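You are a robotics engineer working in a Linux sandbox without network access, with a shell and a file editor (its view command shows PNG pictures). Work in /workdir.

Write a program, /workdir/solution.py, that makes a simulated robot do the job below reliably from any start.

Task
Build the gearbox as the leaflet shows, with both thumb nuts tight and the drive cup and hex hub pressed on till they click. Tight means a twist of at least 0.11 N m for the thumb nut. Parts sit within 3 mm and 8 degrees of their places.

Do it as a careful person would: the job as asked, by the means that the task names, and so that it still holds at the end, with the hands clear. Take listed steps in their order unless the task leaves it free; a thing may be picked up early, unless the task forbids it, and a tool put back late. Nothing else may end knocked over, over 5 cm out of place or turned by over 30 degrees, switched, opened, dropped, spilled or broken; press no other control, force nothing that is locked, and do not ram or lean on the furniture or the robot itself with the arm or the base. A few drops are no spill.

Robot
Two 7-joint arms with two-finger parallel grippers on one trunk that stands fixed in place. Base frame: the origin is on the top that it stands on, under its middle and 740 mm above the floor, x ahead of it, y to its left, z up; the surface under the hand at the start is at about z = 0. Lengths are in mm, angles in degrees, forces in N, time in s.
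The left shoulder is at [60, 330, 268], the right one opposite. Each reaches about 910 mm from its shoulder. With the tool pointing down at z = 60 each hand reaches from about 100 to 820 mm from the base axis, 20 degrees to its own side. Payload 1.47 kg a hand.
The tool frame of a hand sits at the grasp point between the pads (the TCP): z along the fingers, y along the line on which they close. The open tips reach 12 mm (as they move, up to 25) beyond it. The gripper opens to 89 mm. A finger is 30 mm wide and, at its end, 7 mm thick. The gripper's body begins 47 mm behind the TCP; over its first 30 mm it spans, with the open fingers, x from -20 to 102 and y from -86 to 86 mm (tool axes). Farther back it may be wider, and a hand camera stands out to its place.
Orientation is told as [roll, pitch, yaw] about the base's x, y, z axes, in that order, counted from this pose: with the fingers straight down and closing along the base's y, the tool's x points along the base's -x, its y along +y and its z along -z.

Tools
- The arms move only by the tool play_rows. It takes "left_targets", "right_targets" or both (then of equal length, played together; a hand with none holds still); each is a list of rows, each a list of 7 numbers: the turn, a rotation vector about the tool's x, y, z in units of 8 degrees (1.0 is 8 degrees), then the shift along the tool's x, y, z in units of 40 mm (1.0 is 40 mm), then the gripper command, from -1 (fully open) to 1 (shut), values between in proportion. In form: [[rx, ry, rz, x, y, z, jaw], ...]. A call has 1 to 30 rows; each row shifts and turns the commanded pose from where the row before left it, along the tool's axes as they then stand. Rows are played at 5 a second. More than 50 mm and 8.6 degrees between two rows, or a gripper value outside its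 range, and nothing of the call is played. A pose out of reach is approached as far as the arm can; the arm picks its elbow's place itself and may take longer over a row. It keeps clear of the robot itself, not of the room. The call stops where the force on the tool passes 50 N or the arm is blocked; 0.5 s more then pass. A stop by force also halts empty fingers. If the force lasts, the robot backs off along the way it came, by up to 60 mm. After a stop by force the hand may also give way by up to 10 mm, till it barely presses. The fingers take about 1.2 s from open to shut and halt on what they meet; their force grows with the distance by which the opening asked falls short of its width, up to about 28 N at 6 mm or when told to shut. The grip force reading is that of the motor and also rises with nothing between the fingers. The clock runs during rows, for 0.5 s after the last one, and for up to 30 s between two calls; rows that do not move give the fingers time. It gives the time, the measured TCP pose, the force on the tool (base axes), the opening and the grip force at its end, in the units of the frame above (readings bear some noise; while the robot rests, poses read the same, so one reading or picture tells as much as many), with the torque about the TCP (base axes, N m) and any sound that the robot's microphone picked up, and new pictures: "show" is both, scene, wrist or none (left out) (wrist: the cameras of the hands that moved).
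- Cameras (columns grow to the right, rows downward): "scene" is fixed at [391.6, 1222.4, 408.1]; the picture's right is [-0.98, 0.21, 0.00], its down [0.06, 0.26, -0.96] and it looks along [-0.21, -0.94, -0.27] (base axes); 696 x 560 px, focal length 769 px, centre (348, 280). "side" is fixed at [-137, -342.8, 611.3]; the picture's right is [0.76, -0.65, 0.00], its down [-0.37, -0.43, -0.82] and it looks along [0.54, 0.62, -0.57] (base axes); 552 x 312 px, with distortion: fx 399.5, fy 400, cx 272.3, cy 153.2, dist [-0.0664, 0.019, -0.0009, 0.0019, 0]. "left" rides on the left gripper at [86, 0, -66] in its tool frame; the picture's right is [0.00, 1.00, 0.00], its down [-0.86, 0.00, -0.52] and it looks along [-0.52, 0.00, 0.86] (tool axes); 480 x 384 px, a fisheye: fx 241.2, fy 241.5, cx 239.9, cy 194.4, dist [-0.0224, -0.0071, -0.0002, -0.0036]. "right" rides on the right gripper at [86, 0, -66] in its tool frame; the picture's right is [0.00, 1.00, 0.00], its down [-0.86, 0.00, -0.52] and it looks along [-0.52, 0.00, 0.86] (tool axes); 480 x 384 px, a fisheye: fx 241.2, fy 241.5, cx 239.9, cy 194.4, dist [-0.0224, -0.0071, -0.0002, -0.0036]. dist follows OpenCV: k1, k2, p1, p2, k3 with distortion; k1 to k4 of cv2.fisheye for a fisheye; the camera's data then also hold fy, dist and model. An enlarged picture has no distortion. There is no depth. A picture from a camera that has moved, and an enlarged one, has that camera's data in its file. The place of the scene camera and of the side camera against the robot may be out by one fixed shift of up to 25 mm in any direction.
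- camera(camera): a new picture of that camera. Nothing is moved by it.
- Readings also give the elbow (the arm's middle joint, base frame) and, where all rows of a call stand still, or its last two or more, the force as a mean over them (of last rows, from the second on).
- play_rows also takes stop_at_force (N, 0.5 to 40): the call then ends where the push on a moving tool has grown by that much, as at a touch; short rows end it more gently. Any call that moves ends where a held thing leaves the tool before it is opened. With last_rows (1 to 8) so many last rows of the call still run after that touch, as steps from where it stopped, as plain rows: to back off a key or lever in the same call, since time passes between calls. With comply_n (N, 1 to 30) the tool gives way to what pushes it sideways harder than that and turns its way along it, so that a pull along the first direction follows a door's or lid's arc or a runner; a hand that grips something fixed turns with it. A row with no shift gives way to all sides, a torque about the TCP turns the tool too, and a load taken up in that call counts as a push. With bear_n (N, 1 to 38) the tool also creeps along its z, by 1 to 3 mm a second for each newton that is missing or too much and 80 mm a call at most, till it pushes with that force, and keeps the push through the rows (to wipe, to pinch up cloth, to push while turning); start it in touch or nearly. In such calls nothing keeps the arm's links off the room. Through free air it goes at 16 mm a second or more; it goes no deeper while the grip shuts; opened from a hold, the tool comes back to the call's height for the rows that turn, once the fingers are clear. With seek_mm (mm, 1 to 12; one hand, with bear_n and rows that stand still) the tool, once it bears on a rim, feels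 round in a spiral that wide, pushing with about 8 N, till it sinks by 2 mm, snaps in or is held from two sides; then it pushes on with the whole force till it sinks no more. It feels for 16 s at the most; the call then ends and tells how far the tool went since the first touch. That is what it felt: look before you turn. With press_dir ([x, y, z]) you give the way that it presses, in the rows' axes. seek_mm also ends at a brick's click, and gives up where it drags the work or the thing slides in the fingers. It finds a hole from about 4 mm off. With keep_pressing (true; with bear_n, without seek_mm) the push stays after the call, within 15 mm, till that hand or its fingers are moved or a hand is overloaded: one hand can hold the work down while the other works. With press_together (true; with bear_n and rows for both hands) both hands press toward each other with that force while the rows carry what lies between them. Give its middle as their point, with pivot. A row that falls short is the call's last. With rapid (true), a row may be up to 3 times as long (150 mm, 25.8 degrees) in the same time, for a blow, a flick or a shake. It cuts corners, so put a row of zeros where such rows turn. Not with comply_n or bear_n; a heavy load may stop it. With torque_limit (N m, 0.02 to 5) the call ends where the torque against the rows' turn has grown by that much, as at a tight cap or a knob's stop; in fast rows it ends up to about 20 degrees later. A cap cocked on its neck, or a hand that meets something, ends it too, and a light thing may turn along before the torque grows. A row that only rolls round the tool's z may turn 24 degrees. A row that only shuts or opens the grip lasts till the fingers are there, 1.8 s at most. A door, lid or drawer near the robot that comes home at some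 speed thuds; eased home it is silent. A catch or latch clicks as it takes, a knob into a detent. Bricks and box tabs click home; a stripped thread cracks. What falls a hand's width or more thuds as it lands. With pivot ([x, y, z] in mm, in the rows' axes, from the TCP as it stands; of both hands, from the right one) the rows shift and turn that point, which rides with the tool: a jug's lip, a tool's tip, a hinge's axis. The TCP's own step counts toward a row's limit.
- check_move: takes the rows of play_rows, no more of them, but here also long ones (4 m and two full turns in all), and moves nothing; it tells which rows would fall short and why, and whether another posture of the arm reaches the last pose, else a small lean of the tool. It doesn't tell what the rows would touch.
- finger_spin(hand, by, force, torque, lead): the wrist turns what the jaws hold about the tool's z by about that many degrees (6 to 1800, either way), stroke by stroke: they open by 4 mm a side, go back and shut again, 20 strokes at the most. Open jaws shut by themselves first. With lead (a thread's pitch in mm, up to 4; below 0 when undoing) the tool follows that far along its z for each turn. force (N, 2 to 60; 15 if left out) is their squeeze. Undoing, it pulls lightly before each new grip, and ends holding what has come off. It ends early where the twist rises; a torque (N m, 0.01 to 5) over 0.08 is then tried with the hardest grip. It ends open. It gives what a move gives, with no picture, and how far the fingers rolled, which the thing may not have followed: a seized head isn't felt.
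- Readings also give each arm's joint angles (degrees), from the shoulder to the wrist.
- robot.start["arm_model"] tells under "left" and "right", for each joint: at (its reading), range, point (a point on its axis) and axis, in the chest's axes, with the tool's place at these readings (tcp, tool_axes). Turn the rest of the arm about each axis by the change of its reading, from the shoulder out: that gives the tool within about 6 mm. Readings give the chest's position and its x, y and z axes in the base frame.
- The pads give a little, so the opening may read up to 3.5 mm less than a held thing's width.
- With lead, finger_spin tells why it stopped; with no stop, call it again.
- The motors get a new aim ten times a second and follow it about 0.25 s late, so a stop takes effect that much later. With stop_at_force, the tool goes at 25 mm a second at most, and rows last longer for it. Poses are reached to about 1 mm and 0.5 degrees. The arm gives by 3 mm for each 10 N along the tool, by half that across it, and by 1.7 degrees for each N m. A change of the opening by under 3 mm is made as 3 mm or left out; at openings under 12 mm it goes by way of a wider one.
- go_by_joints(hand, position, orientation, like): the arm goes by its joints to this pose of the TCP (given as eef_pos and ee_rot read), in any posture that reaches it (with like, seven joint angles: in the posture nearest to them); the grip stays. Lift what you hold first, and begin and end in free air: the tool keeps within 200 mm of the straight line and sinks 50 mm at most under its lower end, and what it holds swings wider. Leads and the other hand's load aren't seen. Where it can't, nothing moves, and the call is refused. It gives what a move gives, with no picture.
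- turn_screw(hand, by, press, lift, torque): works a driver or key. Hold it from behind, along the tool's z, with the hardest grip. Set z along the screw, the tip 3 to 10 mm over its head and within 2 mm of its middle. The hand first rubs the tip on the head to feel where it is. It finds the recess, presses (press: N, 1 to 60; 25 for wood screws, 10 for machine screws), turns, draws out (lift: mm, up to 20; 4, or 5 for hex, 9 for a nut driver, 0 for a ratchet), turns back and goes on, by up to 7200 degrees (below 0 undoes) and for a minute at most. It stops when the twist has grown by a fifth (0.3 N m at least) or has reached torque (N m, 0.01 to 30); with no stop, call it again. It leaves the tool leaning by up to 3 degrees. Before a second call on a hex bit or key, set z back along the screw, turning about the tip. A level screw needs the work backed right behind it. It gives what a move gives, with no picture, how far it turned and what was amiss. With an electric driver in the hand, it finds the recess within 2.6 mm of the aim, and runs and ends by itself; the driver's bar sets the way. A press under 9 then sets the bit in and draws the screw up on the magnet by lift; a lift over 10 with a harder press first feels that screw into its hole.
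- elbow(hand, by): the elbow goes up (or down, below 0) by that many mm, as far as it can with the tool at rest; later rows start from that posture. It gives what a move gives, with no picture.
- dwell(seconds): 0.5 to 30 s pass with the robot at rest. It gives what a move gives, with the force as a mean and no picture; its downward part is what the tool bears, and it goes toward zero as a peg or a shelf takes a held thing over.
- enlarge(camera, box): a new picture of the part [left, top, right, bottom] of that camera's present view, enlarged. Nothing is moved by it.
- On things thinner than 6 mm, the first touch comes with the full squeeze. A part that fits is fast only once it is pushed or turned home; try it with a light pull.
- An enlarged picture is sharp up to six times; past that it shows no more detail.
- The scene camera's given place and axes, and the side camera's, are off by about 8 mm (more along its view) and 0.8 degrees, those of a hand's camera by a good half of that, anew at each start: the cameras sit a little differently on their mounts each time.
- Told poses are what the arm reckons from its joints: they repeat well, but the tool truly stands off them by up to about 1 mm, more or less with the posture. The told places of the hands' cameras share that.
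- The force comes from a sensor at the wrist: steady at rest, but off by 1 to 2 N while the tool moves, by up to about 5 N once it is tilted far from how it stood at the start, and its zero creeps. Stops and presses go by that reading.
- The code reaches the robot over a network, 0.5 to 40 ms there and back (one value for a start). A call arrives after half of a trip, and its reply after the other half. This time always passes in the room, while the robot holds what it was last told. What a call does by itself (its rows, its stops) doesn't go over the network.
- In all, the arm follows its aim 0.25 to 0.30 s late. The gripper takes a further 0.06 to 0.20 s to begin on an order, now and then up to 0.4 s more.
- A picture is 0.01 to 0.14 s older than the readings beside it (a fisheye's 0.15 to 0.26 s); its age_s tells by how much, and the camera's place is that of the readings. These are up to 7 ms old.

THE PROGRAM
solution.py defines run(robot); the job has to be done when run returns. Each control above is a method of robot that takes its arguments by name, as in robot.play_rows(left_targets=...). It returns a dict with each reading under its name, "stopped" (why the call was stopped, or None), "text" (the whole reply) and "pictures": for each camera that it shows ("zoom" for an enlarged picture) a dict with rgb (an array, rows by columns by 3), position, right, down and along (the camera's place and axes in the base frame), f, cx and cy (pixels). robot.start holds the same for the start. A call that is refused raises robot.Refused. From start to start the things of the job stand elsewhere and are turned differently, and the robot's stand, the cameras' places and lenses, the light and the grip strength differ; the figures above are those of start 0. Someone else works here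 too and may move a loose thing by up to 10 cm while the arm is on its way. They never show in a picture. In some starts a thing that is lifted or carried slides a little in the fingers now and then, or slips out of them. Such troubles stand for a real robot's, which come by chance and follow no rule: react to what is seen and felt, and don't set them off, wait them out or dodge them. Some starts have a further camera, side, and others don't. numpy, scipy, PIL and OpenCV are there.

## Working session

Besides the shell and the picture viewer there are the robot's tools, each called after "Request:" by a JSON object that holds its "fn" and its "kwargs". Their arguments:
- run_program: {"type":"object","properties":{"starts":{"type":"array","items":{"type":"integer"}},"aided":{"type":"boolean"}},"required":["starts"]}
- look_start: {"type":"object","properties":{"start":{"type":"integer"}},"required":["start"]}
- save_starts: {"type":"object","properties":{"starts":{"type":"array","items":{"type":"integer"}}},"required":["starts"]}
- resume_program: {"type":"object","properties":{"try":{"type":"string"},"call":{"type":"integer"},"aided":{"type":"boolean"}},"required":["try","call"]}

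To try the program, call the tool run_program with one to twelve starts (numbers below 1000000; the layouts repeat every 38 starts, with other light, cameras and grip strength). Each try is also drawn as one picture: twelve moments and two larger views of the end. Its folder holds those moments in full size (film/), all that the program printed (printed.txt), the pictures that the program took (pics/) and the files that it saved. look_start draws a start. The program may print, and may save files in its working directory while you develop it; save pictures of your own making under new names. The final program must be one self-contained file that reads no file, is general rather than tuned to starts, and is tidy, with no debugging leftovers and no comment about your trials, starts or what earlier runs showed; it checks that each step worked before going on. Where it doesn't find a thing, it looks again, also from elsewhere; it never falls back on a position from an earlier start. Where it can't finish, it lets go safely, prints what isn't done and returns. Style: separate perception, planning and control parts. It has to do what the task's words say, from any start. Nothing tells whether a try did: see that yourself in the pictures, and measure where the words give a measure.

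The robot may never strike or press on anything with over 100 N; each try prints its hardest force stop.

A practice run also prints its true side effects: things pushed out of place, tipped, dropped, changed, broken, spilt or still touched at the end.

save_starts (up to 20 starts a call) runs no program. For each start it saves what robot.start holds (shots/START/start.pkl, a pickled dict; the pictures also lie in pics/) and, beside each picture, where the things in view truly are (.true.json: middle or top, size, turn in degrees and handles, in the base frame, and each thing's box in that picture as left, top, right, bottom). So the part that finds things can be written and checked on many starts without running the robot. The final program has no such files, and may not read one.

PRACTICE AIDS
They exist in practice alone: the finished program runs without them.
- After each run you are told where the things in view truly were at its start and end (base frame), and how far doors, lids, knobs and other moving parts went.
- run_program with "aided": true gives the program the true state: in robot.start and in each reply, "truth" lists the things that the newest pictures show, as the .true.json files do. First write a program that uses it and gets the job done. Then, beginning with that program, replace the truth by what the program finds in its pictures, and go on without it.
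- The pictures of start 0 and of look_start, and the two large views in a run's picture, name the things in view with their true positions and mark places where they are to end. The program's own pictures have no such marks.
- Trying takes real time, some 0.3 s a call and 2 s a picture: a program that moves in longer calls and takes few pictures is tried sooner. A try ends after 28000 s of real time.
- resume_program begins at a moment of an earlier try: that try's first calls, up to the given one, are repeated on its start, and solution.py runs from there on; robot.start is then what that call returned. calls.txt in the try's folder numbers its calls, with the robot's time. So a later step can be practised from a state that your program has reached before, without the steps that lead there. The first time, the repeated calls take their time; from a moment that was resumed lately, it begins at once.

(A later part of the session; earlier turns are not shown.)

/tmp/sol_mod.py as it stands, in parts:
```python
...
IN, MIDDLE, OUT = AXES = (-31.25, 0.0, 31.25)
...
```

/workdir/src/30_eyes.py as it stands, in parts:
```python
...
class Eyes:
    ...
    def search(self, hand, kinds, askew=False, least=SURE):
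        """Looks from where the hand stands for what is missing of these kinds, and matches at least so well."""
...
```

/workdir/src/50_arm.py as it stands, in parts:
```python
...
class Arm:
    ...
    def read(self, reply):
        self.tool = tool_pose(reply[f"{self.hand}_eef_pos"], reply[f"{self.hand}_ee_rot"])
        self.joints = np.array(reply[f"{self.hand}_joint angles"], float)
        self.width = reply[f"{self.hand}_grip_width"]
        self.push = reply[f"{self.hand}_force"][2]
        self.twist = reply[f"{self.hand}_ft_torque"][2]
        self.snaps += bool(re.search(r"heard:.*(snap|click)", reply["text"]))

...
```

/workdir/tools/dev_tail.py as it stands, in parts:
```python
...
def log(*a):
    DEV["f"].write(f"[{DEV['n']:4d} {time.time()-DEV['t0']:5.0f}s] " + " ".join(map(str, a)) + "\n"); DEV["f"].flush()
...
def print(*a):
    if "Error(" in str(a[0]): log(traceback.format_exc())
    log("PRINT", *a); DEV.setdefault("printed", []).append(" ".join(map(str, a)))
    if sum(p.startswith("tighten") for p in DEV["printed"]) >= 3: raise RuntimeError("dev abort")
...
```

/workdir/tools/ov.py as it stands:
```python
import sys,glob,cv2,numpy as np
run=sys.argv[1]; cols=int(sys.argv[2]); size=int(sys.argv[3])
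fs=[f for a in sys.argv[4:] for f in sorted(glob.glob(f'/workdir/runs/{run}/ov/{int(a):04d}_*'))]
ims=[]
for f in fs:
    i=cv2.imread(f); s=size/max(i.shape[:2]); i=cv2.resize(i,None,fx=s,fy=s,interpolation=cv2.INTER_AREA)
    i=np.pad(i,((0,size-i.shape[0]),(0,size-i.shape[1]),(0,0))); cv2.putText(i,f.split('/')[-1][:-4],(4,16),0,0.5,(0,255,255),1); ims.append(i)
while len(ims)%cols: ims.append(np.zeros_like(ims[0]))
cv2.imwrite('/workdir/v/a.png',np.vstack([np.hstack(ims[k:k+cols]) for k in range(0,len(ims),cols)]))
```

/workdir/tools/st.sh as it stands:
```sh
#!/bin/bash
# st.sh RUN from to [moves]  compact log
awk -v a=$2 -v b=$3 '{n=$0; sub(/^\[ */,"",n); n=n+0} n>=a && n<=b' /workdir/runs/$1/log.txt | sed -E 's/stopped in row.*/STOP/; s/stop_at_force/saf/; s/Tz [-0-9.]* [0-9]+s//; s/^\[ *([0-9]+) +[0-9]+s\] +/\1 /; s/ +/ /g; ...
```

```bash
cd /workdir && cat > tools/tw.py <<'E'
import sys,re,glob
for d in sorted(glob.glob(f'/workdir/runs/{sys.argv[1]}_start*')):
    L=open(d+'/log.txt').read().split('\n'); out=[]
    for i,l in enumerate(L):
        if 'STEP tighten' in l: s=i
        if 'DONE tighten' in l:
            T=[(float(re.search(r'Tz (-?[\d.]+)',x).group(1)),x) for x in L[s:i] if 'Tz' in x and ' J ' in x]
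            out.append([t for t,x in T[-7:]])
    print(d[-3:],out)
E
python tools/tw.py 050
```

```text
266 [[0.11, 0.15, 0.01, 0.0, 0.0, 0.01, 0.09], [0.0, 0.0, 0.0, 0.01, 0.11, 0.07, 0.17]]
267 [[0.12, 0.06, 0.0, 0.0, -0.01, 0.0, 0.14], [0.07, 0.02, -0.02, -0.01, -0.02, -0.01, 0.16]]
269 [[0.08, 0.06, 0.0, 0.0, 0.01, -0.01, 0.19], [0.01, 0.0, 0.0, 0.01, 0.1, 0.12, 0.15]]
270 [[-0.01, -0.04, 0.13, 0.1, 0.05, 0.07, 0.16], [0.12, 0.09, -0.01, -0.01, -0.01, 0.06, 0.09]]
272 [[0.13, 0.07, -0.01, -0.01, -0.01, 0.0, 0.08], [0.1, 0.1, -0.01, -0.01, 0.0, -0.02, 0.17]]
274 [[0.01, 0.0, -0.01, 0.05, 0.15, 0.12, 0.16], [0.0, 0.02, 0.08, 0.1, 0.12, 0.16, 0.15]]
275 [[0.09, 0.19, 0.01, -0.01, 0.0, 0.0, 0.13], [0.12, 0.06, 0.0, -0.01, -0.01, 0.0, 0.15]]
278 [[0.01, 0.0, 0.02, 0.11, 0.08, 0.08, 0.17], [0.13, 0.08, 0.0, -0.01, -0.01, -0.01, 0.12]]
279 [[0.0, 0.0, 0.14, 0.12, 0.06, 0.1, 0.17], [0.1, 0.06, -0.01, 0.0, 0.0, -0.01, 0.19]]
287 [[0.0, -0.01, 0.0, 0.05, 0.08, 0.18, 0.14], [0.1, 0.12, -0.01, -0.01, 0.0, 0.01, 0.16]]
292 [[0.09, 0.14, 0.09, 0.09, 0.14, 0.2, 0.18], [0.12, 0.01, 0.01, 0.01, 0.01, 0.08, 0.17]]
293 [[0.09, 0.12, 0.14, 0.12, 0.06, 0.09, 0.19], [0.05, 0.06, -0.02, -0.01, -0.01, -0.01, 0.13]]
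```

```bash
cd /workdir && bash tools/st.sh 050_start269 104 200 1 | cut -c1-150 | grep -v "saf': [68].0" | awk 'NR<42 || /load|lower|close_on|measure|seated|PRINT/'; sed -n 1,194p src/15_kit.py | grep -n "BEARING\|Seat\|class Section" | cut -c1-170
```

```text
104 go_by l [122.9 167. 118.8] [0.2 29.8 -0.1] w 33.9 F [0.6 0.6 -0.5] 
106 measure bearing rack l 0.73 [141.8 207.8 0.4] t0.5 h91.1 moved [-1. -0.3 -0.6]
107 measure bearing l 0.80 [121.6 165.6 12.8] t0.1 h-167.0 moved [-1.3 -1.5 -0.2]
107 close_on the bearing left [121.7 165.5 44. ] lean 30 cost 1.7
108 play_ l 17 {'saf': 5} [121.7 165.5 42.7] [0.2 29.9 0.1] w 33.9 F [0.1 0.6 0. ] 
109 play_ l 1 [121.7 165.5 42.6] [0.2 29.9 0.1] w 22.0 F [0.1 0.6 -0.1] 
110 play_ l 6 [121.9 165.5 118.3] [0.2 29.9 0.1] w 22.0 F [0.4 0.3 -0.3] 
111 go_by l [261.3 73. 115.2] [0.2 29.9 44.9] w 22.0 F [1.5 -0.2 0.3] 
113 load bearing 0.80 raw/used [-1. -0. 0.2] [-0.3 -0. -0.2] 0.6
114 measure base l 0.66 [273.8 100.7 -0.1] t0.1 h-116.0 moved [0.1 -0.6 -0.3]
115 play_ l 16 {'saf': 4.0} [259.8 72.1 43. ] [-0.2 29.3 44.7] w 22.0 F [1. -0.4 0.1] 
116 play_ l 4 {'saf': 4.0} [259.8 72. 39.3] [-0.2 29.3 44.8] w 22.0 F [1.1 0.1 0.7] STOP
118 lower OUT bearing in the base False foot 9.7
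118 PRINT the OUT bearing in the base did not go in
119 play_ l 6 [259.4 73.1 114.3] [-0.1 29.3 44.9] w 22.0 F [1.4 0. 0.2] 
120 go_by l [259.4 72.1 114.1] [0.1 29.2 14.9] w 22.0 F [0.6 0.1 0. ] 
122 load bearing 0.83 raw/used [-0.5 0.4 0.6] [0. 0.2 0.1] 0.1
123 measure base l 0.59 [273.3 100.8 -0.1] t0.1 h-115.4 moved [-0.5 0.2 -0. ]
124 identify bearing l [259.9 72.6] 0.08 - cpu 6
125 play_ l 16 {'saf': 4.0} [259.1 72.3 43.3] [0. 29.2 15. ] w 22.0 F [0.6 0.3 -0.1] 
126 play_ l 4 {'saf': 4.0} [259.6 72.4 39.4] [0. 29.1 15. ] w 22.0 F [0.2 0.4 0.5] STOP
129 play_ l 1 [259.6 72.1 42.2] [0. 29.1 15. ] w 22.0 F [0.5 0.6 -0.2] 
130 play_ l 4 {'saf': 4.0} [260.6 71.7 39.2] [-0.1 29.1 14.9] w 22.0 F [0.7 0.4 0.3] STOP
132 play_ l 1 [259.1 74. 42.7] [-0.1 29.1 14.9] w 22.0 F [0.4 0.4 0. ] 
133 play_ l 4 {'saf': 4.0} [259.4 74.1 39.8] [0. 29.1 15. ] w 22.0 F [0.6 0.6 0.5] STOP
135 play_ l 1 [257.9 71.8 42.7] [-0.1 29.1 14.9] w 22.0 F [0.4 0.4 0.1] 
136 play_ l 4 {'saf': 4.0} [258.5 72.1 39.4] [0. 29.1 14.9] w 22.0 F [0.8 0.3 0.5] STOP
138 play_ l 1 [258.6 70.9 42.3] [0. 29.1 15. ] w 22.0 F [0.6 0.4 -0.3] 
139 play_ l 4 {'saf': 4.0} [259.5 70.5 39.5] [-0.1 29. 14.9] w 22.0 F [0.7 0.3 0. ] STOP
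140 lower OUT bearing in the base False foot 9.7
140 PRINT the OUT bearing in the base did not go in
141 play_ l 6 [258.6 72.3 114.9] [0.3 28.6 15.2] w 22.0 F [0.5 0.2 -0.2] 
142 go_by l [259.7 72.1 114.9] [-0.1 28.9 75.1] w 22.0 F [1.7 -0.1 0.4] 
144 load bearing 0.82 raw/used [-1. -0.2 0.2] [-0.3 -0.1 -0.3] 0.1
145 measure base l 0.66 [273.7 101. -0.1] t0.1 h-115.9 moved [0.4 0.2 0. ]
146 identify bearing l [260.1 72.9] 0.20 - cpu 7
147 play_ l 16 {'saf': 4.0} [259.7 71.9 43. ] [-0.1 28.8 75. ] w 22.0 F [1.6 -0.2 0.5] 
148 play_ l 4 {'saf': 4.0} [259.8 71.7 39.3] [-0.1 28.8 75. ] w 22.0 F [1.5 -0.1 0.8] STOP
151 play_ l 1 [262. 71.3 42.4] [0.5 28.6 75.1] w 22.0 F [1.6 0.2 0.3] 
152 play_ l 4 {'saf': 4.0} [262.8 72.1 39.8] [0.5 28.6 75.1] w 22.0 F [1.8 0.2 0.8] STOP
154 play_ l 1 [260.7 74.3 43.1] [0.2 29.4 75.3] w 22.0 F [1.6 0.1 0.3] 
168 lower OUT bearing in the base False foot 9.5
168 PRINT the OUT bearing in the base did not go in
179 measure bearing l 0.81 [239. -39.7 -0. ] t0.1 h-126.7 moved [-0.2 0.5 -2.5]
179 close_on the bearing left [239. -39.7 27.9] lean 0 cost 0.6
185 load bearing 0.87 raw/used [0.1 -0.4 0.3] [0.1 -0.2 0.1] 0.2
186 measure base l 0.69 [274.8 98.9 0.1] t0.6 h-116.9 moved [1.1 -2. 0.2]
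189 lower OUT bearing in the base True foot 7.9
192 measure base l 0.70 [274.9 98.8 -0.1] t0.1 h-116.6 moved [0.1 -0.1 -0.2]
193 seated OUT bearing in the base 5.07 0.85 [-0.1 0.2 5.1] t0.2
197 measure input gear l 0.77 [80.6 38.2 0. ] t0.3 h67.2 moved [-0. -2.3 0.1]
197 close_on the input gear left [85.7 39.9 64.1] lean 15 cost 3.4
24:class Section:
106:BEARING = simple(
136:BEARING_RACK = simple(
144:RACK_DEPTHS = {BEARING_RACK: 6.0, GEAR_RACK: 12.0}
145:KINDS = (COVER, BASE, BEARING_RACK, GEAR_RACK, OUTPUT, CLUSTER, INPUT, CUP, NUT, HUB, BEARING)
149:class Seat:
179:LOWER_BEARINGS = [Seat(f"{AXIS_NAMES[x]} bearing in the base", BEARING, x, 10, 9.2, 5.5, 5) for x in AXES]
180:GEARS = [Seat(kind.name, kind, x, 12, 8, 5, 5.5) for kind, x in zip((INPUT, CLUSTER, OUTPUT), AXES)]
181:LID = Seat("cover", COVER, 0, 35.5, 13, 9.5, 10, 6.0)
182:NUTS = [Seat(f"{end} thumb nut", NUT, x, 54, 51.5, 47, 47.6, 3.0) for end, x in zip(("IN", "OUT"), STUDS)]
183:UPPER_BEARINGS = [Seat(f"{AXIS_NAMES[x]} bearing in the cover", BEARING, x, 47.5 if x == MIDDLE else 60.5,
185:CAPS = [Seat(kind.name, kind, x, 60.5, 56, 44, 53, 9.5) for kind, x in ((CUP, IN), (HUB, OUT))]
186:SEATS = LOWER_BEARINGS + GEARS + [LID] + NUTS + UPPER_BEARINGS + CAPS
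```

```bash
cd /workdir && bash tools/st.sh 050_start292 440 589 1 | cut -c1-150 | grep -v "saf': [68].0" | awk '/load|lower|close_on|measure|seated|PRINT|identify|go_by|STEP/ || (/saf/ && NR<75)'
```

```text
440 play_ r 15 {'saf': 4} [416.2 -82.1 39.4] [-0.3 -32.3 -149.9] w 19.6 F [-0.9 -0.5 -0.3] 
441 play_ r 5 {'saf': 3} [416.2 -81.9 31.2] [-0.3 -32.2 -149.9] w 19.6 F [-0.9 -0.2 0.1] STOP
445 go_by r [429. -35.1 47.2] [-4.8 5.2 -149.3] w 31.2 F [-0.3 0.2 -0.3] 
446 go_by r [410.1 -85.3 106.7] [0. 42.8 -150.1] w 31.2 F [1.2 0.5 -0.9] 
448 measure hex hub r 0.75 [431.6 -74.6 7.8] t87.9 h-150.8 moved [-0.4 -1.5 0.4]
448 close_on the hex hub right [410.3 -86.5 32.1] lean 43 cost 2.1
449 play_ r 17 {'saf': 5} [409.8 -86.9 31.8] [0.1 42.8 -150.6] w 31.2 F [1. 0.7 -0.8] 
452 go_by r [410. -86.3 157.5] [0.3 42.7 -150.5] w 19.6 F [1.6 0.8 -1.2] 
453 REFUSED go_by_joints {'hand': 'right', 'position': [466.9533007504893, -188.30219033969786, 106.02860014223546], 'orientation': [-23.363
453 PRINT fit the hex hub: a move of the right arm was refused: it found no way there; nothing moved
455 PRINT fit the hex hub: the hex hub left the fingers
456 go_by r [383.4 -32.8 217.6] [0.5 42.9 -149.6] w 0.0 F [1. 0.7 -1.2] 
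457 go_by r [401.6 158.5 268.4] [-7.9 46. -116.1] w 0.0 F [0.3 0. -0.3] 
458 go_by r [423.4 56. 182.7] [0.1 0.1 -100. ] w 0.0 F [-0.4 0.2 -0.4] 
461 identify hex hub r [466.6 24.2] 0.67 [473.1 13.6 7.8] t88.3 h146.8 cpu 1
463 go_by r [368.3 -1.9 382.8] [0.3 0.3 -100. ] w 30.8 F [-0.4 0.2 -0.1] 
464 go_by r [457.6 23.6 107. ] [0.1 -28.4 -33.5] w 30.8 F [0.9 0.7 -0.7] 
466 measure hex hub r 0.78 [472.6 13. 8.4] t89.7 h145.9 moved [-0.5 -0.5 0.6]
466 close_on the hex hub right [456.9 23.7 32.6] lean 30 cost 1.6
467 play_ r 17 {'saf': 5} [457.3 23.5 32.5] [0.2 -29.6 -34.1] w 30.8 F [0.6 1. -0.9] 
470 go_by r [444. -61.5 107.3] [31.8 -21.2 -113.4] w 19.6 F [0.8 0.9 -1.4] 
471 go_by r [425.3 -143.9 121.2] [45.8 18. -173.5] w 19.6 F [0.5 0.6 -1.4] 
472 go_by r [400.2 -219.1 146.7] [0.1 60. 104.8] w 19.2 F [0.9 0.8 -1.6] 
474 load hex hub 0.74 raw/used [-0.4 -0.2 4. ] [1.3 -0.3 1.7] 18.2
475 measure base r 0.64 [378.8 -257.9 -0.1] t0.0 h28.3 moved [-0.1 -0.5 0.1]
478 load hex hub 0.56 raw/used [0.2 -0.5 0.4] [0.2 -0.3 0.2] 0.3
479 measure base r 0.72 [378.8 -258. 0.1] t0.0 h28.7 moved [-0. -0.1 0.2]
480 play_ r 14 {'saf': 6} [399.6 -221.3 90. ] [0. 42.3 104.9] w 19.2 F [0.3 0.7 -1.3] 
481 play_ r 10 {'saf': 9.5} [400.1 -220.6 86. ] [0. 42.3 104.9] w 19.2 F [0.1 1.1 0. ] STOP
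482 play_ r 8 {'saf': 11.5} [399.9 -220.9 85.9] [-0.3 42.6 104.6] w 19.2 F [0.3 1.4 -0.2] STOP
483 play_ r 8 {'saf': 13.5} [400. -221.6 86.1] [0.1 42.3 104.9] w 19.2 F [0. 1. 0.1] STOP
483 lower hex hub False foot 60.0
483 PRINT the hex hub did not go in
485 go_by r [388.7 -227.6 154.2] [0.1 42.1 135.1] w 19.2 F [1.1 0.8 -1.3] 
487 load hex hub 0.70 raw/used [0. 0.4 0.2] [0. 0.2 0. ] 0.2
488 measure base r 0.56 [378.9 -258.1 0.1] t0.0 h28.7 moved [0.1 -0.1 0. ]
489 play_ r 14 {'saf': 6} [390. -228.4 89.6] [0. 42.6 134.9] w 19.2 F [0.8 0.7 -1.4] 
490 play_ r 10 {'saf': 9.5} [390.4 -227.7 86. ] [-0.1 42.6 134.7] w 19.2 F [0.9 1.5 -0.5] STOP
491 play_ r 8 {'saf': 11.5} [390.5 -227.8 85.9] [-0.3 42.8 134.3] w 19.2 F [0.7 1.3 -0.1] STOP
492 play_ r 8 {'saf': 13.5} [390.5 -227.3 86. ] [0.2 42.6 135.3] w 19.2 F [0.5 1.3 0. ] STOP
494 play_ r 10 {'saf': 9.5} [391. -226.7 85.9] [0.2 42.5 134.7] w 19.2 F [0.5 1.1 -0.6] STOP
495 play_ r 8 {'saf': 11.5} [390.9 -227. 85.9] [0. 42.5 134.5] w 19.2 F [0.8 1.4 -0.5] STOP
497 play_ r 10 {'saf': 9.5} [390.3 -225.6 85.9] [-0.1 42.4 135. ] w 19.2 F [0.7 0.9 -0.7] STOP
498 play_ r 8 {'saf': 11.5} [390. -225.9 86.1] [0. 42.1 134.9] w 19.2 F [0.7 0.9 0. ] STOP
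500 play_ r 10 {'saf': 9.5} [388.3 -226.3 86. ] [0.4 42.6 135.1] w 19.2 F [0.6 0.9 -0.8] STOP
501 play_ r 8 {'saf': 11.5} [388.3 -226.7 85.9] [0.2 42.7 134.8] w 19.2 F [1.1 0.9 -0.5] STOP
503 play_ r 10 {'saf': 9.5} [389.3 -228.9 86.1] [0.1 42.3 135.1] w 19.2 F [1. 0.8 -0.5] STOP
504 play_ r 8 {'saf': 11.5} [389.3 -228.1 86. ] [0. 42.5 134.9] w 19.2 F [1. 0.9 -0.1] STOP
504 lower hex hub False foot 60.0
504 PRINT the hex hub did not go in
506 go_by r [383.5 -237.5 154.1] [0. 42.5 164.9] w 19.2 F [1.3 1. -1.3] 
508 load hex hub 0.60 raw/used [-1.7 0.4 -0.2] [-0.8 0.3 -0.6] 6.0
509 measure base r 0.42 [379.5 -257.9 0.1] t0.0 h28.4 moved [0.6 0.1 -0. ]
510 play_ r 14 {'saf': 6} [384.3 -237.2 87.8] [0.1 48.3 164.9] w 19.2 F [1.3 1.2 -1.3] 
511 play_ r 10 {'saf': 9.5} [385.2 -236.1 83.2] [-0.3 48.7 164.4] w 19.2 F [1.5 1. -1. ] STOP
512 play_ r 8 {'saf': 11.5} [384.6 -236.7 83.4] [0.3 48.7 165.2] w 19.2 F [1.4 1.4 -0.2] STOP
513 play_ r 8 {'saf': 13.5} [384.8 -236.6 83.3] [-0.5 48.9 164.4] w 19.2 F [1.4 0.8 0.3] STOP
531 lower hex hub False foot 59.4
531 PRINT the hex hub did not go in
533 go_by r [397.4 4.3 104.3] [0. 48.5 164.8] w 18.8 F [1.3 1.1 -1.6] 
540 go_by r [465.7 -444.3 237.9] [24.9 23.4 135.6] w 26.4 F [-0.3 0.4 -1.2] 
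541 go_by r [224.2 -615.5 349.6] [-0.2 -0.2 120.1] w 26.4 F [-0.3 0. -0.6] 
543 go_by l [260.3 676.5 550.3] [0.2 0.2 -119.9] w 31.5 F [0.3 -0.4 -0.3] 
544 go_by l [567.7 408.4 343. ] [-0.1 0.1 -179.7] w 31.5 F [0.2 -0.2 -0.3] 
545 go_by l [420.4 0.1 119.1] [0. -0.1 120. ] w 31.5 F [0.2 -0.3 -0.2] 
547 measure hex hub l 0.27 [404.9 -2.3 0. ] t0.0 h-140.3 moved [-14.9 -2.2 -3.9]
549 identify hex hub l [411.4 -4.6] 0.63 [408.9 -1.4 8. ] t88.2 h160.2 cpu 1
549 PRINT fit the hex hub: the hex hub is not where it was
550 go_by l [456.5 26.5 127.5] [-23.8 22.9 141.7] w 31.5 F [0.4 -0.4 -0.3] 
551 go_by l [386. 7.5 107.4] [0.1 43.2 160.3] w 31.5 F [0.4 -0.4 -0.1] 
553 measure hex hub l 0.61 [406.3 -1.5 8. ] t88.4 h160.6 moved [-2.7 -0.2 -0. ]
553 close_on the hex hub left [383. 6.7 32. ] lean 43 cost 2.2
557 go_by l [370.3 -95.4 133. ] [-45.3 0. 65.8] w 19.6 F [0.3 -0.2 -0.1] 
558 go_by l [321.6 -193.9 153.2] [-0.4 -44.8 -29.4] w 19.6 F [0.5 -0.2 -0.3] 
560 load hex hub 0.70 raw/used [-0.5 -0.8 0.1] [-0.2 -0.5 -0.1] 0.5
561 measure base l 0.73 [379.6 -258.3 -0.4] t0.1 h27.9 moved [0.1 -0.4 -0.5]
569 lower hex hub True foot 51.4
572 measure base l 0.72 [380.1 -259.1 0. ] t0.1 h27.4 moved [0.6 -0.8 0.4]
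573 seated hex hub 49.97 0.69 [-0.4 -0.3 50. ] t0.6
573 STEP press the hex hub home
575 go_by l [408.1 -245. 167.9] [0. 0.1 30. ] w 0.0 F [0.6 -0.2 0.1] 
577 measure base l 0.65 [382.8 -258.1 0.2] t0.3 h27.8 moved [2.7 1.1 0.2]
584 measure base l 0.65 [383.7 -259.9 0.4] t0.2 h27.6 moved [0.9 -1.8 0.2]
585 seated hex hub 43.0 0.61 [-0. 0.6 43. ] t0.2
585 STEP take the hands away
587 go_by l [580.5 336.4 325.6] [-0.8 -0.7 134.5] w 40.1 F [0.2 -0.6 0.1] 
588 go_by l [225.3 615.7 349.8] [-0.1 0.1 -119.9] w 40.1 F [0.4 -0.5 0.2] 
589 PRINT The gearbox is built.
```

```bash
cd /workdir && sed -n 20,60p src/15_kit.py; sed -n 100,194p src/15_kit.py; python tools/ov.py 050_start292 3 400 474 478 487 508 560
```

```text
                * within(rgb.mean(axis=2) / (around + 0.5), self.brightness, 0.25))


@dataclass(frozen=True)
class Section:
    """A stretch of a part that can be gripped, with the heights and yaws that the pads may have."""
    foot: float
    top: float
    width: float
    heights: tuple
    cost: float = 0.0
    x: float = 0.0
    yaws: tuple = (0,)


@dataclass(frozen=True, eq=False)
class Kind:
    """A kind of part.

    plain is its shape without fine detail. It looks the same after a turn by period, and if it
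    is round, its turn does not matter. rests are the tilts at which it can lie on a flat top.
    """
    name: str
    colour: Colour
    shape: Shape
    plain: Shape
    period: float = 0.0
    round: bool = True
    rests: tuple = (0,)
    sections: tuple = ()
    count: int = 1

    @cached_property
    def heart(self):
        """The middle of its wide pieces, where its colour shows most."""
        solids = self.plain.solids
        return np.average([(*solid.at, (solid.foot + solid.top) / 2) for solid in solids], axis=0,
                          weights=[solid.radius ** 4 * (solid.top - solid.foot) for solid in solids])

    @cached_property
    def flesh(self):
    Shape([Column(OUTLINE, 0, 33, (0, 0.5))],
          [Column(11.2, 27.6, 33, (0, 0.8), (x, 0)) for x in AXES]
          + [Column(5.1, 25.2, 27.7, at=(x, 0)) for x in AXES]
          + [Column(2.8, 25.2, 33, (0, 0.85), (x, 0)) for x in STUDS]
          + [Column(hull_of([(x, 0, radius - 3) for x, radius in LOBES]), -0.01, 25.21)]),
    round=False, sections=(Section(0, 33, 57.5, (20,), 0, 15, (0, 180)),))
BEARING = simple(
    "bearing", Colour((-25, 35), (0.1, 0.55), (1.2, 9)),
    Shape([Column(11, 0, 7, (0.5, 0.5))], [Column(4, 0, 7, (0.7, 0.7))],
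          [ring(radius, z) for radius in (6.25, 9.35) for z in (0, 7)]),
    rests=(0, 90), sections=(Section(0, 7, 22, (7,)),), count=6)
INPUT = gear("input gear", Colour((42, 70), (0.45, 1), (0.8, 9)), 55, [(16, 8.4, 16.4)],
             (0, 101), (Section(28, 55, 8, (44, 36)), Section(17, 27, 12, (22.5,), 0.5)))
CLUSTER = gear("cluster gear", Colour((0, 360), (0, 0.17), (1.4, 9)), 42,
               [(34, 8.4, 16.4), (14, 16.4, 25.4)], (0, 26, 127),
               (Section(28, 42, 8, (34, 38)), Section(8.4, 16.4, 43, (12.4,), 2.0)))
OUTPUT = gear("output gear", Colour((115, 162), (0.45, 1), (0.8, 9)), 55, [(36, 17.4, 25.4)],
              (0, 40, 125), (Section(28, 55, 8, (44, 36)), Section(17.4, 25.4, 45.5, (21.4,), 2.0)))
NUT = simple(
    "thumb nut", Colour((35, 65), (0.35, 0.9), (1.1, 9)),
    Shape([Column(5.3, 0, 4), Column(8.65, 4, 13, (0.2, 0.45))], [Column(2.8, 0, 13, (0.5, 0.5))]),
    rests=(0, 180, 90), sections=(Section(4, 13, 17.7, (9, 6.5, 4)),), count=2)
CUP_GROOVES = [ring(7.9, z) for z in (16.4, 19.7)]
CUP = Kind(
    "drive cup", Colour((-28, 2), (0.55, 1), (0.5, 9)),
    Shape([Column(7.9, 0, 26, (0.3, 0.3))],
          [Column(4.14, 0, 12, (0.9, 0)), Column(box(9, 2.15), 19.9, 26.01)],
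          CUP_GROOVES + [upright_line(corner, 20, 26) for corner in box(7.6, 2.15)]),
    Shape([Column(7.9, 0, 26, (0.3, 0.3))], [Column(4.14, 0, 12, (0.9, 0))], CUP_GROOVES),
    180, rests=(0, 90, 180), sections=(Section(0, 26, 15.8, (19, 13, 8)),))
HUB = simple(
    "hex hub", Colour((0, 360), (0, 1), (0, 0.6)),
    Shape([Column(7.9, 0, 16, (0.3, 0)), Column(polygon(6, 9.75)[::-1, ::-1], 16, 24, (0.5, 0.5))],
          [Column(4.14, 0, 12, (0.9, 0))]),
    period=60, rests=(0, 88, 180),
    sections=(Section(16, 24, 19.3, (19,)), Section(0, 16, 15.8, (8,), 1.0)))
BEARING_RACK = simple(
    "bearing rack", ORANGE,
    Shape([Column(rounded_box(61, 40, 7.5), 0, 6, (0, 0.5))]
          + [Column(7, 6, RACK_SHOULDER, at=peg, drawn=False) for peg in PEGS]
          + [Column(3.5, RACK_SHOULDER, 17, at=peg, drawn=False) for peg in PEGS]),
    period=180, round=False)
GEAR_RACK = simple("gear rack", ORANGE, Shape([Column(rounded_box(82, 25, 7.5), 0, 11, (0, 0.5))]),
                   period=180, round=False)
RACK_DEPTHS = {BEARING_RACK: 6.0, GEAR_RACK: 12.0}
KINDS = (COVER, BASE, BEARING_RACK, GEAR_RACK, OUTPUT, CLUSTER, INPUT, CUP, NUT, HUB, BEARING)


@dataclass(frozen=True)
class Seat:
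    """A part's place on the base, with the heights of its foot on the way in.

    The part may first touch at meet. The hand lowers it toward lowest, till it pushes with
    force, and may let go once it is under enough. Left alone, it then stays at home.
    """
    name: str
    kind: Kind
    x: float
    meet: float
    enough: float
    lowest: float
    home: float
    force: float = 4.0

    @property
    def highest(self):
        """The height above which a part has not gone in: nuts and caps are still to be driven down."""
        return {NUT: self.meet - 2, CUP: self.meet, HUB: self.meet}.get(self.kind, self.home + 2.2)

    @property
    def release(self):
        """The height at which there has to be room for the fingers to open."""
        return self.home if self.kind in (CUP, HUB) else self.enough + 1

    def pose(self, height=None):
        return shift(self.x, 0, self.home if height is None else height)


AXIS_NAMES = dict(zip(AXES, ("IN", "middle", "OUT")))
LOWER_BEARINGS = [Seat(f"{AXIS_NAMES[x]} bearing in the base", BEARING, x, 10, 9.2, 5.5, 5) for x in AXES]
GEARS = [Seat(kind.name, kind, x, 12, 8, 5, 5.5) for kind, x in zip((INPUT, CLUSTER, OUTPUT), AXES)]
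LID = Seat("cover", COVER, 0, 35.5, 13, 9.5, 10, 6.0)
NUTS = [Seat(f"{end} thumb nut", NUT, x, 54, 51.5, 47, 47.6, 3.0) for end, x in zip(("IN", "OUT"), STUDS)]
UPPER_BEARINGS = [Seat(f"{AXIS_NAMES[x]} bearing in the cover", BEARING, x, 47.5 if x == MIDDLE else 60.5,
                       43, 38.5, 37.6) for x in AXES]
CAPS = [Seat(kind.name, kind, x, 60.5, 56, 44, 53, 9.5) for kind, x in ((CUP, IN), (HUB, OUT))]
SEATS = LOWER_BEARINGS + GEARS + [LID] + NUTS + UPPER_BEARINGS + CAPS
NUT_WIDTH, NUT_SEATED, NUT_PITCH, NUT_TWIST = 17.7, 43.0, 0.8, 0.11
CAP_PRESSED = 44.6

LEAFLET_WIDTH = 420.0
LEAFLET = Shape([Column([(0, 0), (196, 0), (196, 150), (140, 268), (132, 268)],
                        -LEAFLET_WIDTH / 2, LEAFLET_WIDTH / 2)])
```

View /workdir/v/a.png

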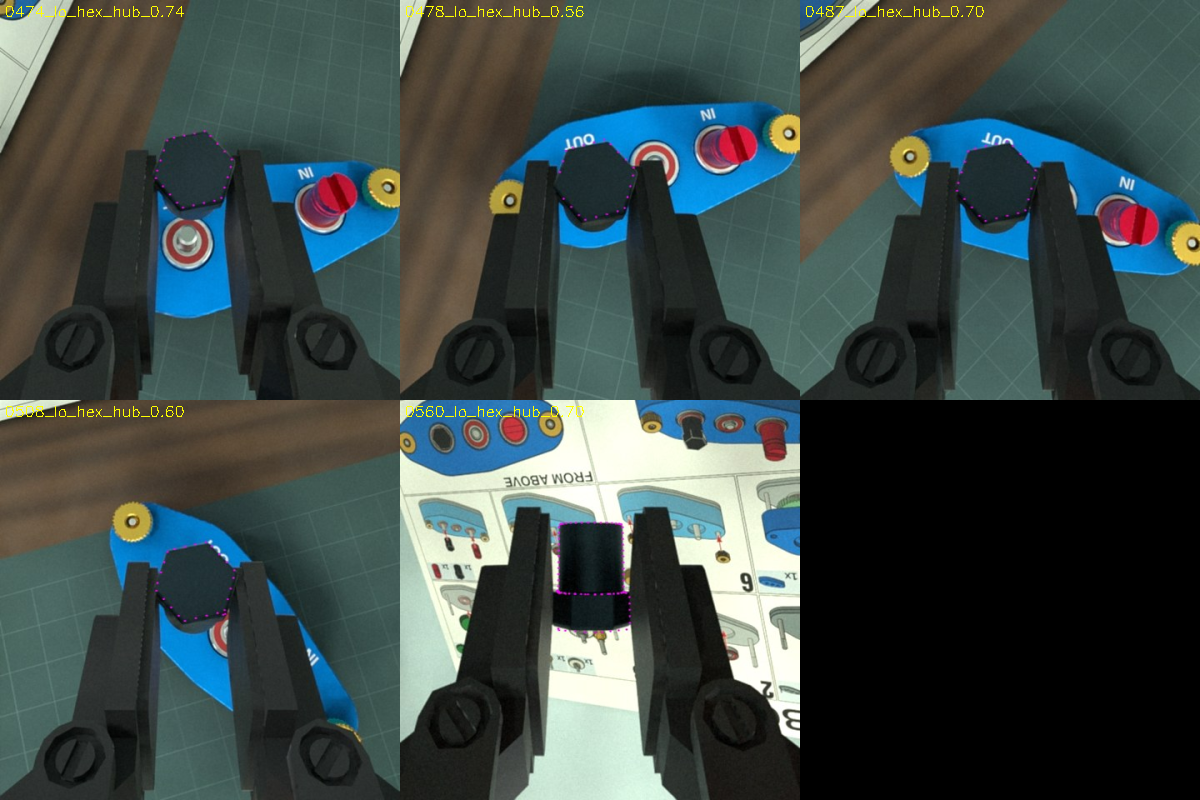

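```bash
cd /workdir && cat > tools/lw.py <<'E'
import sys,re,glob,collections
import numpy as np
R=collections.defaultdict(list)
for d in sorted(glob.glob('/workdir/runs/0[45]?_start*')):
    if int(d.split('/')[-1][:3])<41: continue
    try: L=open(d+'/log.txt').read().split('\n')
    except: continue
    n=0
    for i,l in enumerate(L):
        if ' load ' in l: n=0
        if 'play_' in l: 
            n+=1; m=re.findall(r'\[([-\d. ]+)\]',l); rot=[float(x) for x in m[1].split()] if len(m)>1 else None
        m=re.search(r'lower (.*) (True|False) foot ([\d.]+)',l)
        if m:
            name=m.group(1); name=re.sub(r'^(IN|OUT|middle) ','',name)
            R[name,int(round(rot[1]/15)*15)].append((m.group(2)=='True',n,float(m.group(3)),d[-12:]))
for k in sorted(R):
    v=R[k]; print(k,len(v),'fail',sum(not a for a,*_ in v),'calls',round(np.mean([b for _,b,*_ in v]),1),[x[3] for x in v if not x[0]][:7], [x[2] for x in v][:12] if k[0]=='bearing in the base' and k[1] else '')
E
python tools/lw.py
```

```text
('bearing in the base', -30) 23 fail 4 calls 4.7 ['043_start250', '048_start221', '048_start221', '048_start221'] [8.4, 9.2, 8.4, 8.6, 8.1, 8.5, 8.8, 8.7, 12.9, 8.6, 7.7, 8.3]
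('bearing in the base', 0) 100 fail 6 calls 2.6 ['043_start250', '043_start250', '043_start250', '043_start250', '043_start250', '043_start250'] 
('bearing in the base', 30) 8 fail 3 calls 6.5 ['050_start269', '050_start269', '050_start269'] [8.1, 8.8, 8.4, 8.5, 8.2, 9.7, 9.7, 9.5]
('bearing in the cover', -30) 35 fail 5 calls 4.2 ['041_start200', '042_start222', '042_start222', '042_start222', '042_start222'] 
('bearing in the cover', 0) 81 fail 0 calls 2.0 [] 
('bearing in the cover', 30) 3 fail 0 calls 2.0 [] 
('cluster gear', -30) 8 fail 2 calls 5.2 ['047_start210', '047_start210'] 
('cluster gear', -15) 5 fail 0 calls 2.0 [] 
('cluster gear', 0) 27 fail 0 calls 2.0 [] 
('cluster gear', 15) 1 fail 0 calls 3.0 [] 
('cover', -15) 3 fail 0 calls 3.0 [] 
('cover', 0) 35 fail 0 calls 3.0 [] 
('cover', 15) 1 fail 0 calls 3.0 [] 
('drive cup', -45) 19 fail 1 calls 3.6 ['047_start195'] 
('drive cup', -30) 1 fail 0 calls 3.0 [] 
('drive cup', 60) 18 fail 0 calls 3.3 [] 
('hex hub', -45) 16 fail 1 calls 3.8 ['048_start201'] 
('hex hub', -30) 7 fail 0 calls 3.6 [] 
('hex hub', 0) 1 fail 0 calls 2.0 [] 
('hex hub', 45) 3 fail 3 calls 14.0 ['050_start292', '050_start292', '050_start292'] 
('hex hub', 60) 13 fail 0 calls 3.4 [] 
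('input gear', -30) 2 fail 0 calls 3.0 [] 
('input gear', -15) 4 fail 0 calls 2.0 [] 
('input gear', 0) 33 fail 0 calls 2.1 [] 
('output gear', -30) 6 fail 1 calls 4.5 ['048_start223'] 
('output gear', -15) 1 fail 0 calls 2.0 [] 
('output gear', 0) 29 fail 0 calls 2.0 [] 
('output gear', 30) 4 fail 0 calls 2.0 [] 
('thumb nut', -30) 7 fail 0 calls 3.3 [] 
('thumb nut', -15) 9 fail 0 calls 2.4 [] 
('thumb nut', 0) 61 fail 1 calls 2.6 ['050_start293'] 
('thumb nut', 15) 1 fail 0 calls 3.0 [] 
('thumb nut', 45) 1 fail 0 calls 2.0 [] 
```

```bash
cd /workdir && bash tools/st.sh 050_start279 452 480 1 | cut -c1-170; echo; bash tools/st.sh 050_start269 464 486 1 | cut -c1-200; echo;  bash tools/st.sh 050_start293 512 535 1 | cut -c1-170
```

```text
452 go_by l [336.7 -5.7 169.8] [0.1 0.1 -135.1] w 0.0 F [-0.5 -0.4 -0.8] 
454 measure base l 0.69 [305.2 -4.7 -0.4] t0.0 h178.8 moved [0.3 0.1 -0.4]
455 play_ l 14 {'saf': 4} [336. -5.8 110. ] [0. 0.1 -135.1] w 0.0 F [-0.4 -0.5 -0.8] 
456 play_ l 9 {'saf': 4} [336.8 -6. 101.5] [0. 0.1 -135.1] w 0.0 F [-0.6 -0.8 -0.3] STOP
457 play_ l 8 {'bear_n': 15} [338.9 -8.2 99. ] [0.5 0. -135.2] w 0.0 F [-2.2 0.7 14.9] 
458 play_ l 8 {'bear_n': 19} [338.1 -7.6 94.9] [0.4 0. -135.1] w 0.0 F [-3.8 2.5 18.1] ['heard: snap']
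459 play_ l 7 [336.7 -5.7 144.7] [0.2 0.1 -135.1] w 0.0 F [-0.2 -0.5 -0.9] 
460 play_ l 1 [336.7 -5.7 144.7] [0.2 0.1 -135.1] w 40.0 F [-0.3 -0.6 -0.8] 
461 measure base l 0.70 [305.7 -4.8 -0.3] t0.0 h178.6 moved [0.5 -0. 0.1]
462 seated drive cup 43.88 0.55 [-0.1 0. 43.9] t0.2
462 DONE press the drive cup home
462 STEP fit the hex hub
463 play_ l 1 [336.7 -5.7 144.7] [0.2 0.1 -135.1] w 30.8 F [-0.4 -0.7 -1. ] 
463 PRINT fit the hex hub: there is no free route for the left arm
463 PRINT fit the hex hub: there is no free route for the left arm
464 play_ l 1 [336.7 -5.7 144.7] [0.2 0.1 -135.1] w 35.9 F [-0.3 -0.6 -0.9] 
465 go_by l [121.5 170.1 107.9] [2.6 -30. 114.3] w 35.9 F [-0.5 -0.3 -1.4] 
467 measure hex hub l 0.75 [131.6 171.9 7.9] t87.3 h-154.0 moved [-0.5 -3.3 0.1]
467 close_on the hex hub left [121.9 167.1 32.5] lean 30 cost 1.8
468 play_ l 17 {'saf': 5} [120.8 167.8 32.6] [3.2 -29.9 114.6] w 35.9 F [-1. -0.7 -1. ] 
469 play_ l 1 [120.8 167.8 32.6] [3.2 -29.9 114.6] w 24.0 F [-0.8 -0.8 -1.3] 
470 play_ l 6 [121.3 168.1 107.2] [3.2 -29.9 114.6] w 24.0 F [-1.2 -0.3 -1.2] 
471 go_by l [422.8 93.3 104. ] [2.2 0.1 90.1] w 24.0 F [-0.8 -0.6 -1.1] 
473 play_ l 15 {'saf': 4} [422.9 92.8 36.5] [2.2 0.1 90.1] w 24.0 F [-0.9 -0.8 -1.2] 
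474 play_ l 5 {'saf': 3} [423.4 92.7 30.6] [2.2 0.1 90.1] w 24.0 F [-0.8 -0.4 -0.4] STOP
475 play_ l 1 [423.3 92.8 30.5] [2.2 0.1 90.1] w 31.3 F [-0.5 -0.4 -0.9] 
476 play_ l 6 [422.7 92.9 105.5] [2.2 0.1 90.1] w 31.3 F [-0.7 -0.8 -1.5] 
477 play_ r 1 [389.7 -329.8 350. ] [0. 0.1 -179.9] w 31.6 F [0.6 0.2 0.1] 
478 go_by l [453.3 424.1 234.8] [1.1 -0.3 164.8] w 31.3 F [-0.6 -0.9 -1.4] 
479 go_by l [226.3 615.8 350.2] [0. -0.1 -120. ] w 31.3 F [-0.5 -0.7 -1.2] 

464 measure base l 0.65 [275.7 101.2 0. ] t0.2 h-120.4 moved [0.2 -0.6 0.3]
465 seated middle bearing in the cover 37.71 0.89 [0. 0.1 37.7] t0.1
465 DONE fit the middle bearing in the cover
465 STEP fit the OUT bearing in the cover
466 play_ l 1 [275.2 100.2 147.6] [-0.2 -29.3 -134.8] w 34.3 F [0.9 0.5 0.6] 
467 go_by l [159.8 184.9 119.3] [0.2 -29.8 119.8] w 34.3 F [-1.2 1.5 0.1] 
469 measure bearing rack l 0.72 [140.8 207.6 0.3] t0.6 h91.1 moved [-0.1 -0.6 -0.5]
470 measure bearing l 0.85 [119.2 249.4 12.9] t0.3 h163.6 moved [-2.3 -1.5 -0.1]
470 close_on the bearing left [119.3 249.5 44.1] lean 30 cost 2.3
471 play_ l 24 {'saf': 5} [119.7 248.8 45.2] [0.2 -29.9 120. ] w 34.3 F [-1.2 1.5 -0.1] 
472 play_ l 1 [119.7 248.9 45.2] [0.2 -29.9 120. ] w 22.0 F [-1.3 1.6 -0.1] 
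473 play_ l 9 [119.7 248.8 45.2] [0.2 -29.9 120. ] w 22.0 F [-1.2 1.3 -0.2] ["left hand out of reach, approached as far as the arm can: row 
473 PRINT fit the OUT bearing in the cover: the left arm fell short
474 go_by l [143.5 216.9 155.2] [0.2 -29.9 120. ] w 22.0 F [-1.1 1.8 -0.3] 
475 go_by l [339.5 -1.2 106.9] [-0.1 -30. 15.4] w 22.0 F [-0.3 1.3 0.5] 
477 play_ l 15 {'saf': 4} [339.1 -1. 40.9] [-0.1 -30. 15. ] w 22.0 F [-0.2 1.3 0.6] 
478 play_ l 5 {'saf': 3} [339. -0.8 32.6] [-0.1 -30. 15. ] w 22.0 F [-0.2 1.2 1. ] STOP
479 play_ l 1 [339. -0.8 32.5] [-0.1 -30. 15. ] w 28.7 F [-0.3 1.5 0.8] 
480 play_ l 6 [338.4 -0.2 107.5] [-0.1 -30. 15. ] w 28.7 F [-0.2 1.7 1. ] 
481 play_ l 1 [338.5 -0.2 107.5] [-0.1 -30. 15. ] w 33.9 F [-0.4 1.8 1. ] 
482 go_by l [340. -1.3 103.5] [0. -0.1 105. ] w 33.9 F [0.3 1. 0.5] 
484 measure bearing l 0.81 [339.4 0.1 -0.1] t0.1 h43.0 moved [-0.3 0.7 -0.4]
484 close_on the bearing left [339.5 0.2 27.9] lean 0 cost 0.6
485 play_ l 17 {'saf': 5} [339.9 -0. 27.8] [0. -0.2 104.8] w 33.9 F [0.3 1. 0.7] 
486 play_ l 1 [339.6 -0.4 27.9] [-0.1 -0.1 104.8] w 22.0 F [0.2 0.9 1.2] 

512 play_ r 1 [468.5 -35.6 29. ] [0.3 -1.9 -150. ] w 26.0 F [-0.7 0.1 0.3] 
513 play_ r 6 [467.8 -35.9 104.3] [0.3 -1.9 -150. ] w 26.0 F [-0.8 -0.2 0.1] 
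514 play_ r 1 [467.8 -35.9 104.1] [0.3 -1.9 -150. ] w 31.2 F [-0.7 -0.2 0.3] 
515 go_by r [452.4 -45.2 107. ] [0.3 43.1 -150. ] w 31.2 F [-0.7 -0.9 -0.8] 
517 measure hex hub r 0.83 [473.1 -32.7 7.7] t87.4 h-150.7 moved [-0.5 -0.1 -0.1]
517 close_on the hex hub right [452. -44.6 32.2] lean 42 cost 2.0
518 play_ r 17 {'saf': 5} [452.2 -44.1 32. ] [0.1 42.6 -150.6] w 31.2 F [-0.7 -1. -1. ] 
519 play_ r 1 [452.2 -44.2 31.8] [0.1 42.6 -150.6] w 19.6 F [-0.5 -1. -0.8] 
520 play_ r 6 [451.4 -44. 106.2] [0.1 42.6 -150.7] w 19.6 F [-0.6 -1. -0.8] 
521 REFUSED go_by_joints {'hand': 'right', 'position': [419.1005765153022, -67.59549199648423, 216.2], 'orientation': [0.1000000000000065, 4
521 PRINT fit the hex hub: a move of the right arm was refused: it found no way there; nothing moved
522 play_ r 15 {'saf': 4} [451.3 -44.5 38.1] [0.3 43.1 -150. ] w 19.6 F [-0.7 -1. -1. ] 
523 play_ r 6 {'saf': 3} [452.1 -44.4 31.6] [0.3 43.1 -150. ] w 19.6 F [-0.7 -1. -0.2] STOP
524 play_ r 1 [452.1 -44.4 31.5] [0.3 43.1 -150. ] w 26.4 F [-0.6 -0.9 -0.6] 
525 play_ r 6 [451.6 -45.2 107.2] [0.2 43.2 -149.9] w 26.4 F [-0.8 -1.1 -0.8] 
526 play_ r 1 [451.6 -45.2 106.9] [0.2 43.2 -149.9] w 31.2 F [-0.4 -1. -0.8] 
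527 measure hex hub r 0.82 [473. -32. 7.8] t87.6 h-150.4 moved [-0.1 0.7 0. ]
527 close_on the hex hub right [451.8 -44. 32.1] lean 43 cost 2.1
528 play_ r 17 {'saf': 5} [451. -44.5 32.6] [0. 42.7 -150.1] w 31.2 F [-0.6 -1.1 -0.7] 
529 play_ r 1 [450.9 -44.5 32.5] [0. 42.7 -150.1] w 19.6 F [-0.7 -0.9 -0.8] 
530 play_ r 6 [450.4 -45.2 107.6] [0. 42.7 -150.1] w 19.6 F [-0.5 -1. -0.9] 
531 go_by r [396.2 49. 135.7] [3.7 2.3 -104.2] w 19.6 F [-0.8 0. -0.4] 
532 go_by r [375.8 -83.5 354.2] [-0.6 -44.8 -89.6] w 19.6 F [0.2 -0.1 0.6] 
533 go_by r [354. -100.9 154.7] [-0.4 -44.5 -89.8] w 19.6 F [-0.3 -0.1 0.7] 
535 load hex hub 0.92 raw/used [1.1 -1.2 1.2] [1.1 -0.9 1.2] 0.5
```

```bash
cd /workdir && cat runs/04[4-9]*/log.txt runs/050*/log.txt | grep -o "heard:[^']*" | sort | uniq -c; cat src/00_head.py | sed -n 1,60p; cat src/25_chart.py
```

```text
     61 heard: snap
      4 heard: thud
"""Assembles the gearbox of the leaflet with a two-armed robot.

The file begins with geometry and the shapes of the kit and the robot. Then come perception,
planning and control, and last the job itself. Lengths are in mm, angles in degrees, forces in N.
"""
import itertools
import re
from dataclasses import dataclass, field, replace
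from functools import cache, cached_property, partial, reduce

import cv2
import numpy as np
from scipy import ndimage
from scipy.optimize import least_squares
from scipy.spatial.distance import cdist
from scipy.spatial.transform import Rotation

HANDS = ("left", "right")
UP = np.array([0.0, 0.0, 1.0])


class Failed(Exception):
    """A step did not work; the message tells what was seen or felt."""


class Balked(Failed):
    """Something went wrong at this pose of a hand; if joints are given, the robot refused to take them."""

    def __init__(self, message, hand, tool, joints=None):
        super().__init__(message)
        self.hand, self.tool, self.joints = hand, tool, joints


class Lost(Failed):
    """A part is not where it was: it was moved, or it left the fingers."""

    def __init__(self, message, near):
        super().__init__(message)
        self.near = near


# ======================================================================================
# Geometry: poses are 4 x 4 matrices
# ======================================================================================

def pose(position=(0, 0, 0), rotation=None):
    matrix = np.eye(4)
    matrix[:3, 3] = position
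    if rotation is not None:
        matrix[:3, :3] = rotation
    return matrix


def shift(x=0.0, y=0.0, z=0.0):
    return pose((x, y, z))


def turn(axes, angles):
    return pose(rotation=Rotation.from_euler(axes, angles, degrees=True).as_matrix())

class Chart:
    """A wide picture laid flat on the bench, where things are spotted by their colour."""
    CELL = 2.0

    def __init__(self, view):
        self.view, self.eye = view, view.eye
        x, y = np.meshgrid(np.arange(-60, 660, self.CELL), self.eye[1] + np.arange(-520, 520, self.CELL),
                           indexing="ij")
        self.points = np.dstack([x, y, 0 * x])
        pixels = view.project(self.points)
        self.rgb = view.sample(pixels)
        self.bench_grey = self.rgb.mean(axis=2).astype(np.uint8)
        self.seen = view.inside(pixels) & (np.linalg.norm(pixels - view.centre, axis=2) < view.focal[0])

    def discount(self, hull):
        """Keeps a big bright thing with this hull from counting as bench, against which small things stand out."""
        cells = (on_ray(self.eye, hull, 0.0) - self.points[0, 0])[:, 1::-1] / self.CELL
        cv2.fillConvexPoly(self.bench_grey, cv2.convexHull(cells.astype(np.int32)),
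                           float(np.median(self.bench_grey[self.seen])))

    def spots(self, kind):
        """Points of the bench behind which a thing of this kind may show; the likeliest come first."""
        radius = max(solid.radius for solid in kind.plain.solids) / self.CELL
        around = cv2.medianBlur(self.bench_grey, 2 * int(np.clip(2.5 * radius, 14, 60)) + 1)
        likeness = (self.seen * kind.colour.likeness(self.rgb, around)).astype(np.float32)
        patch = (cv2.GaussianBlur(likeness, (0, 0), 0.55 * radius)
                 - cv2.GaussianBlur(likeness, (0, 0), 1.4 * radius))
        peaks = (patch == ndimage.maximum_filter(patch, int(2 * radius) + 1)) & (patch > 0.06)
        return self.points[peaks][np.argsort(-patch[peaks])]

    def leaflets(self):
        """The poses of the leaflets, from the straight edges at which they stand on the bench."""
        back = int(np.searchsorted(self.points[:, 0, 0], 400))
        cool = np.log(self.rgb[back:, :, 1:].sum(axis=2) + 10)
        pale = self.rgb.min(axis=2) > 0.7 * self.rgb.max(axis=2)
        paper = (cool[4:] - cool[:-4] > 0.35) & (pale & self.seen)[back + 4:]
        paper = ndimage.binary_opening(paper, np.ones((1, 5)))
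        columns = np.flatnonzero(paper.any(axis=0))
        front = self.points[back + 3 + paper.argmax(axis=0)[columns], columns, :2]
        poses = []
        while len(front) * self.CELL > 160:
            runs = []
            for slope in np.tan(np.radians(np.arange(-12, 12.5, 0.75))):
                offsets = front[:, 0] - slope * front[:, 1]
                near = np.abs(offsets - offsets[:, None]) < 3
                line = front[near[near.sum(axis=1).argmax()]]
                runs += np.split(line, np.flatnonzero(np.diff(line[:, 1]) > 150) + 1)
            edge = max(runs, key=len)
            if len(edge) * self.CELL < 160:
                break
            near, far = sorted(edge[[0, -1], 1], key=lambda y: abs(y - self.eye[1]))
            middle = near + np.sign(far - near) * max(LEAFLET_WIDTH, abs(far - near)) / 2
            slope, offset = np.polyfit(edge[:, 1], edge[:, 0], 1)
            poses.append(shift(offset + slope * middle, middle)
                         @ turn("xz", (90, -np.degrees(np.arctan(slope)))))
            front = front[np.abs(front[:, 1] - middle) > LEAFLET_WIDTH / 2 + 10]
        return poses


def on_ray(eye, point, height):
    """Where the line of sight through a point passes this height."""
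    return eye + (point - eye) * (height - eye[2]) / (point[..., 2:] - eye[2])
```

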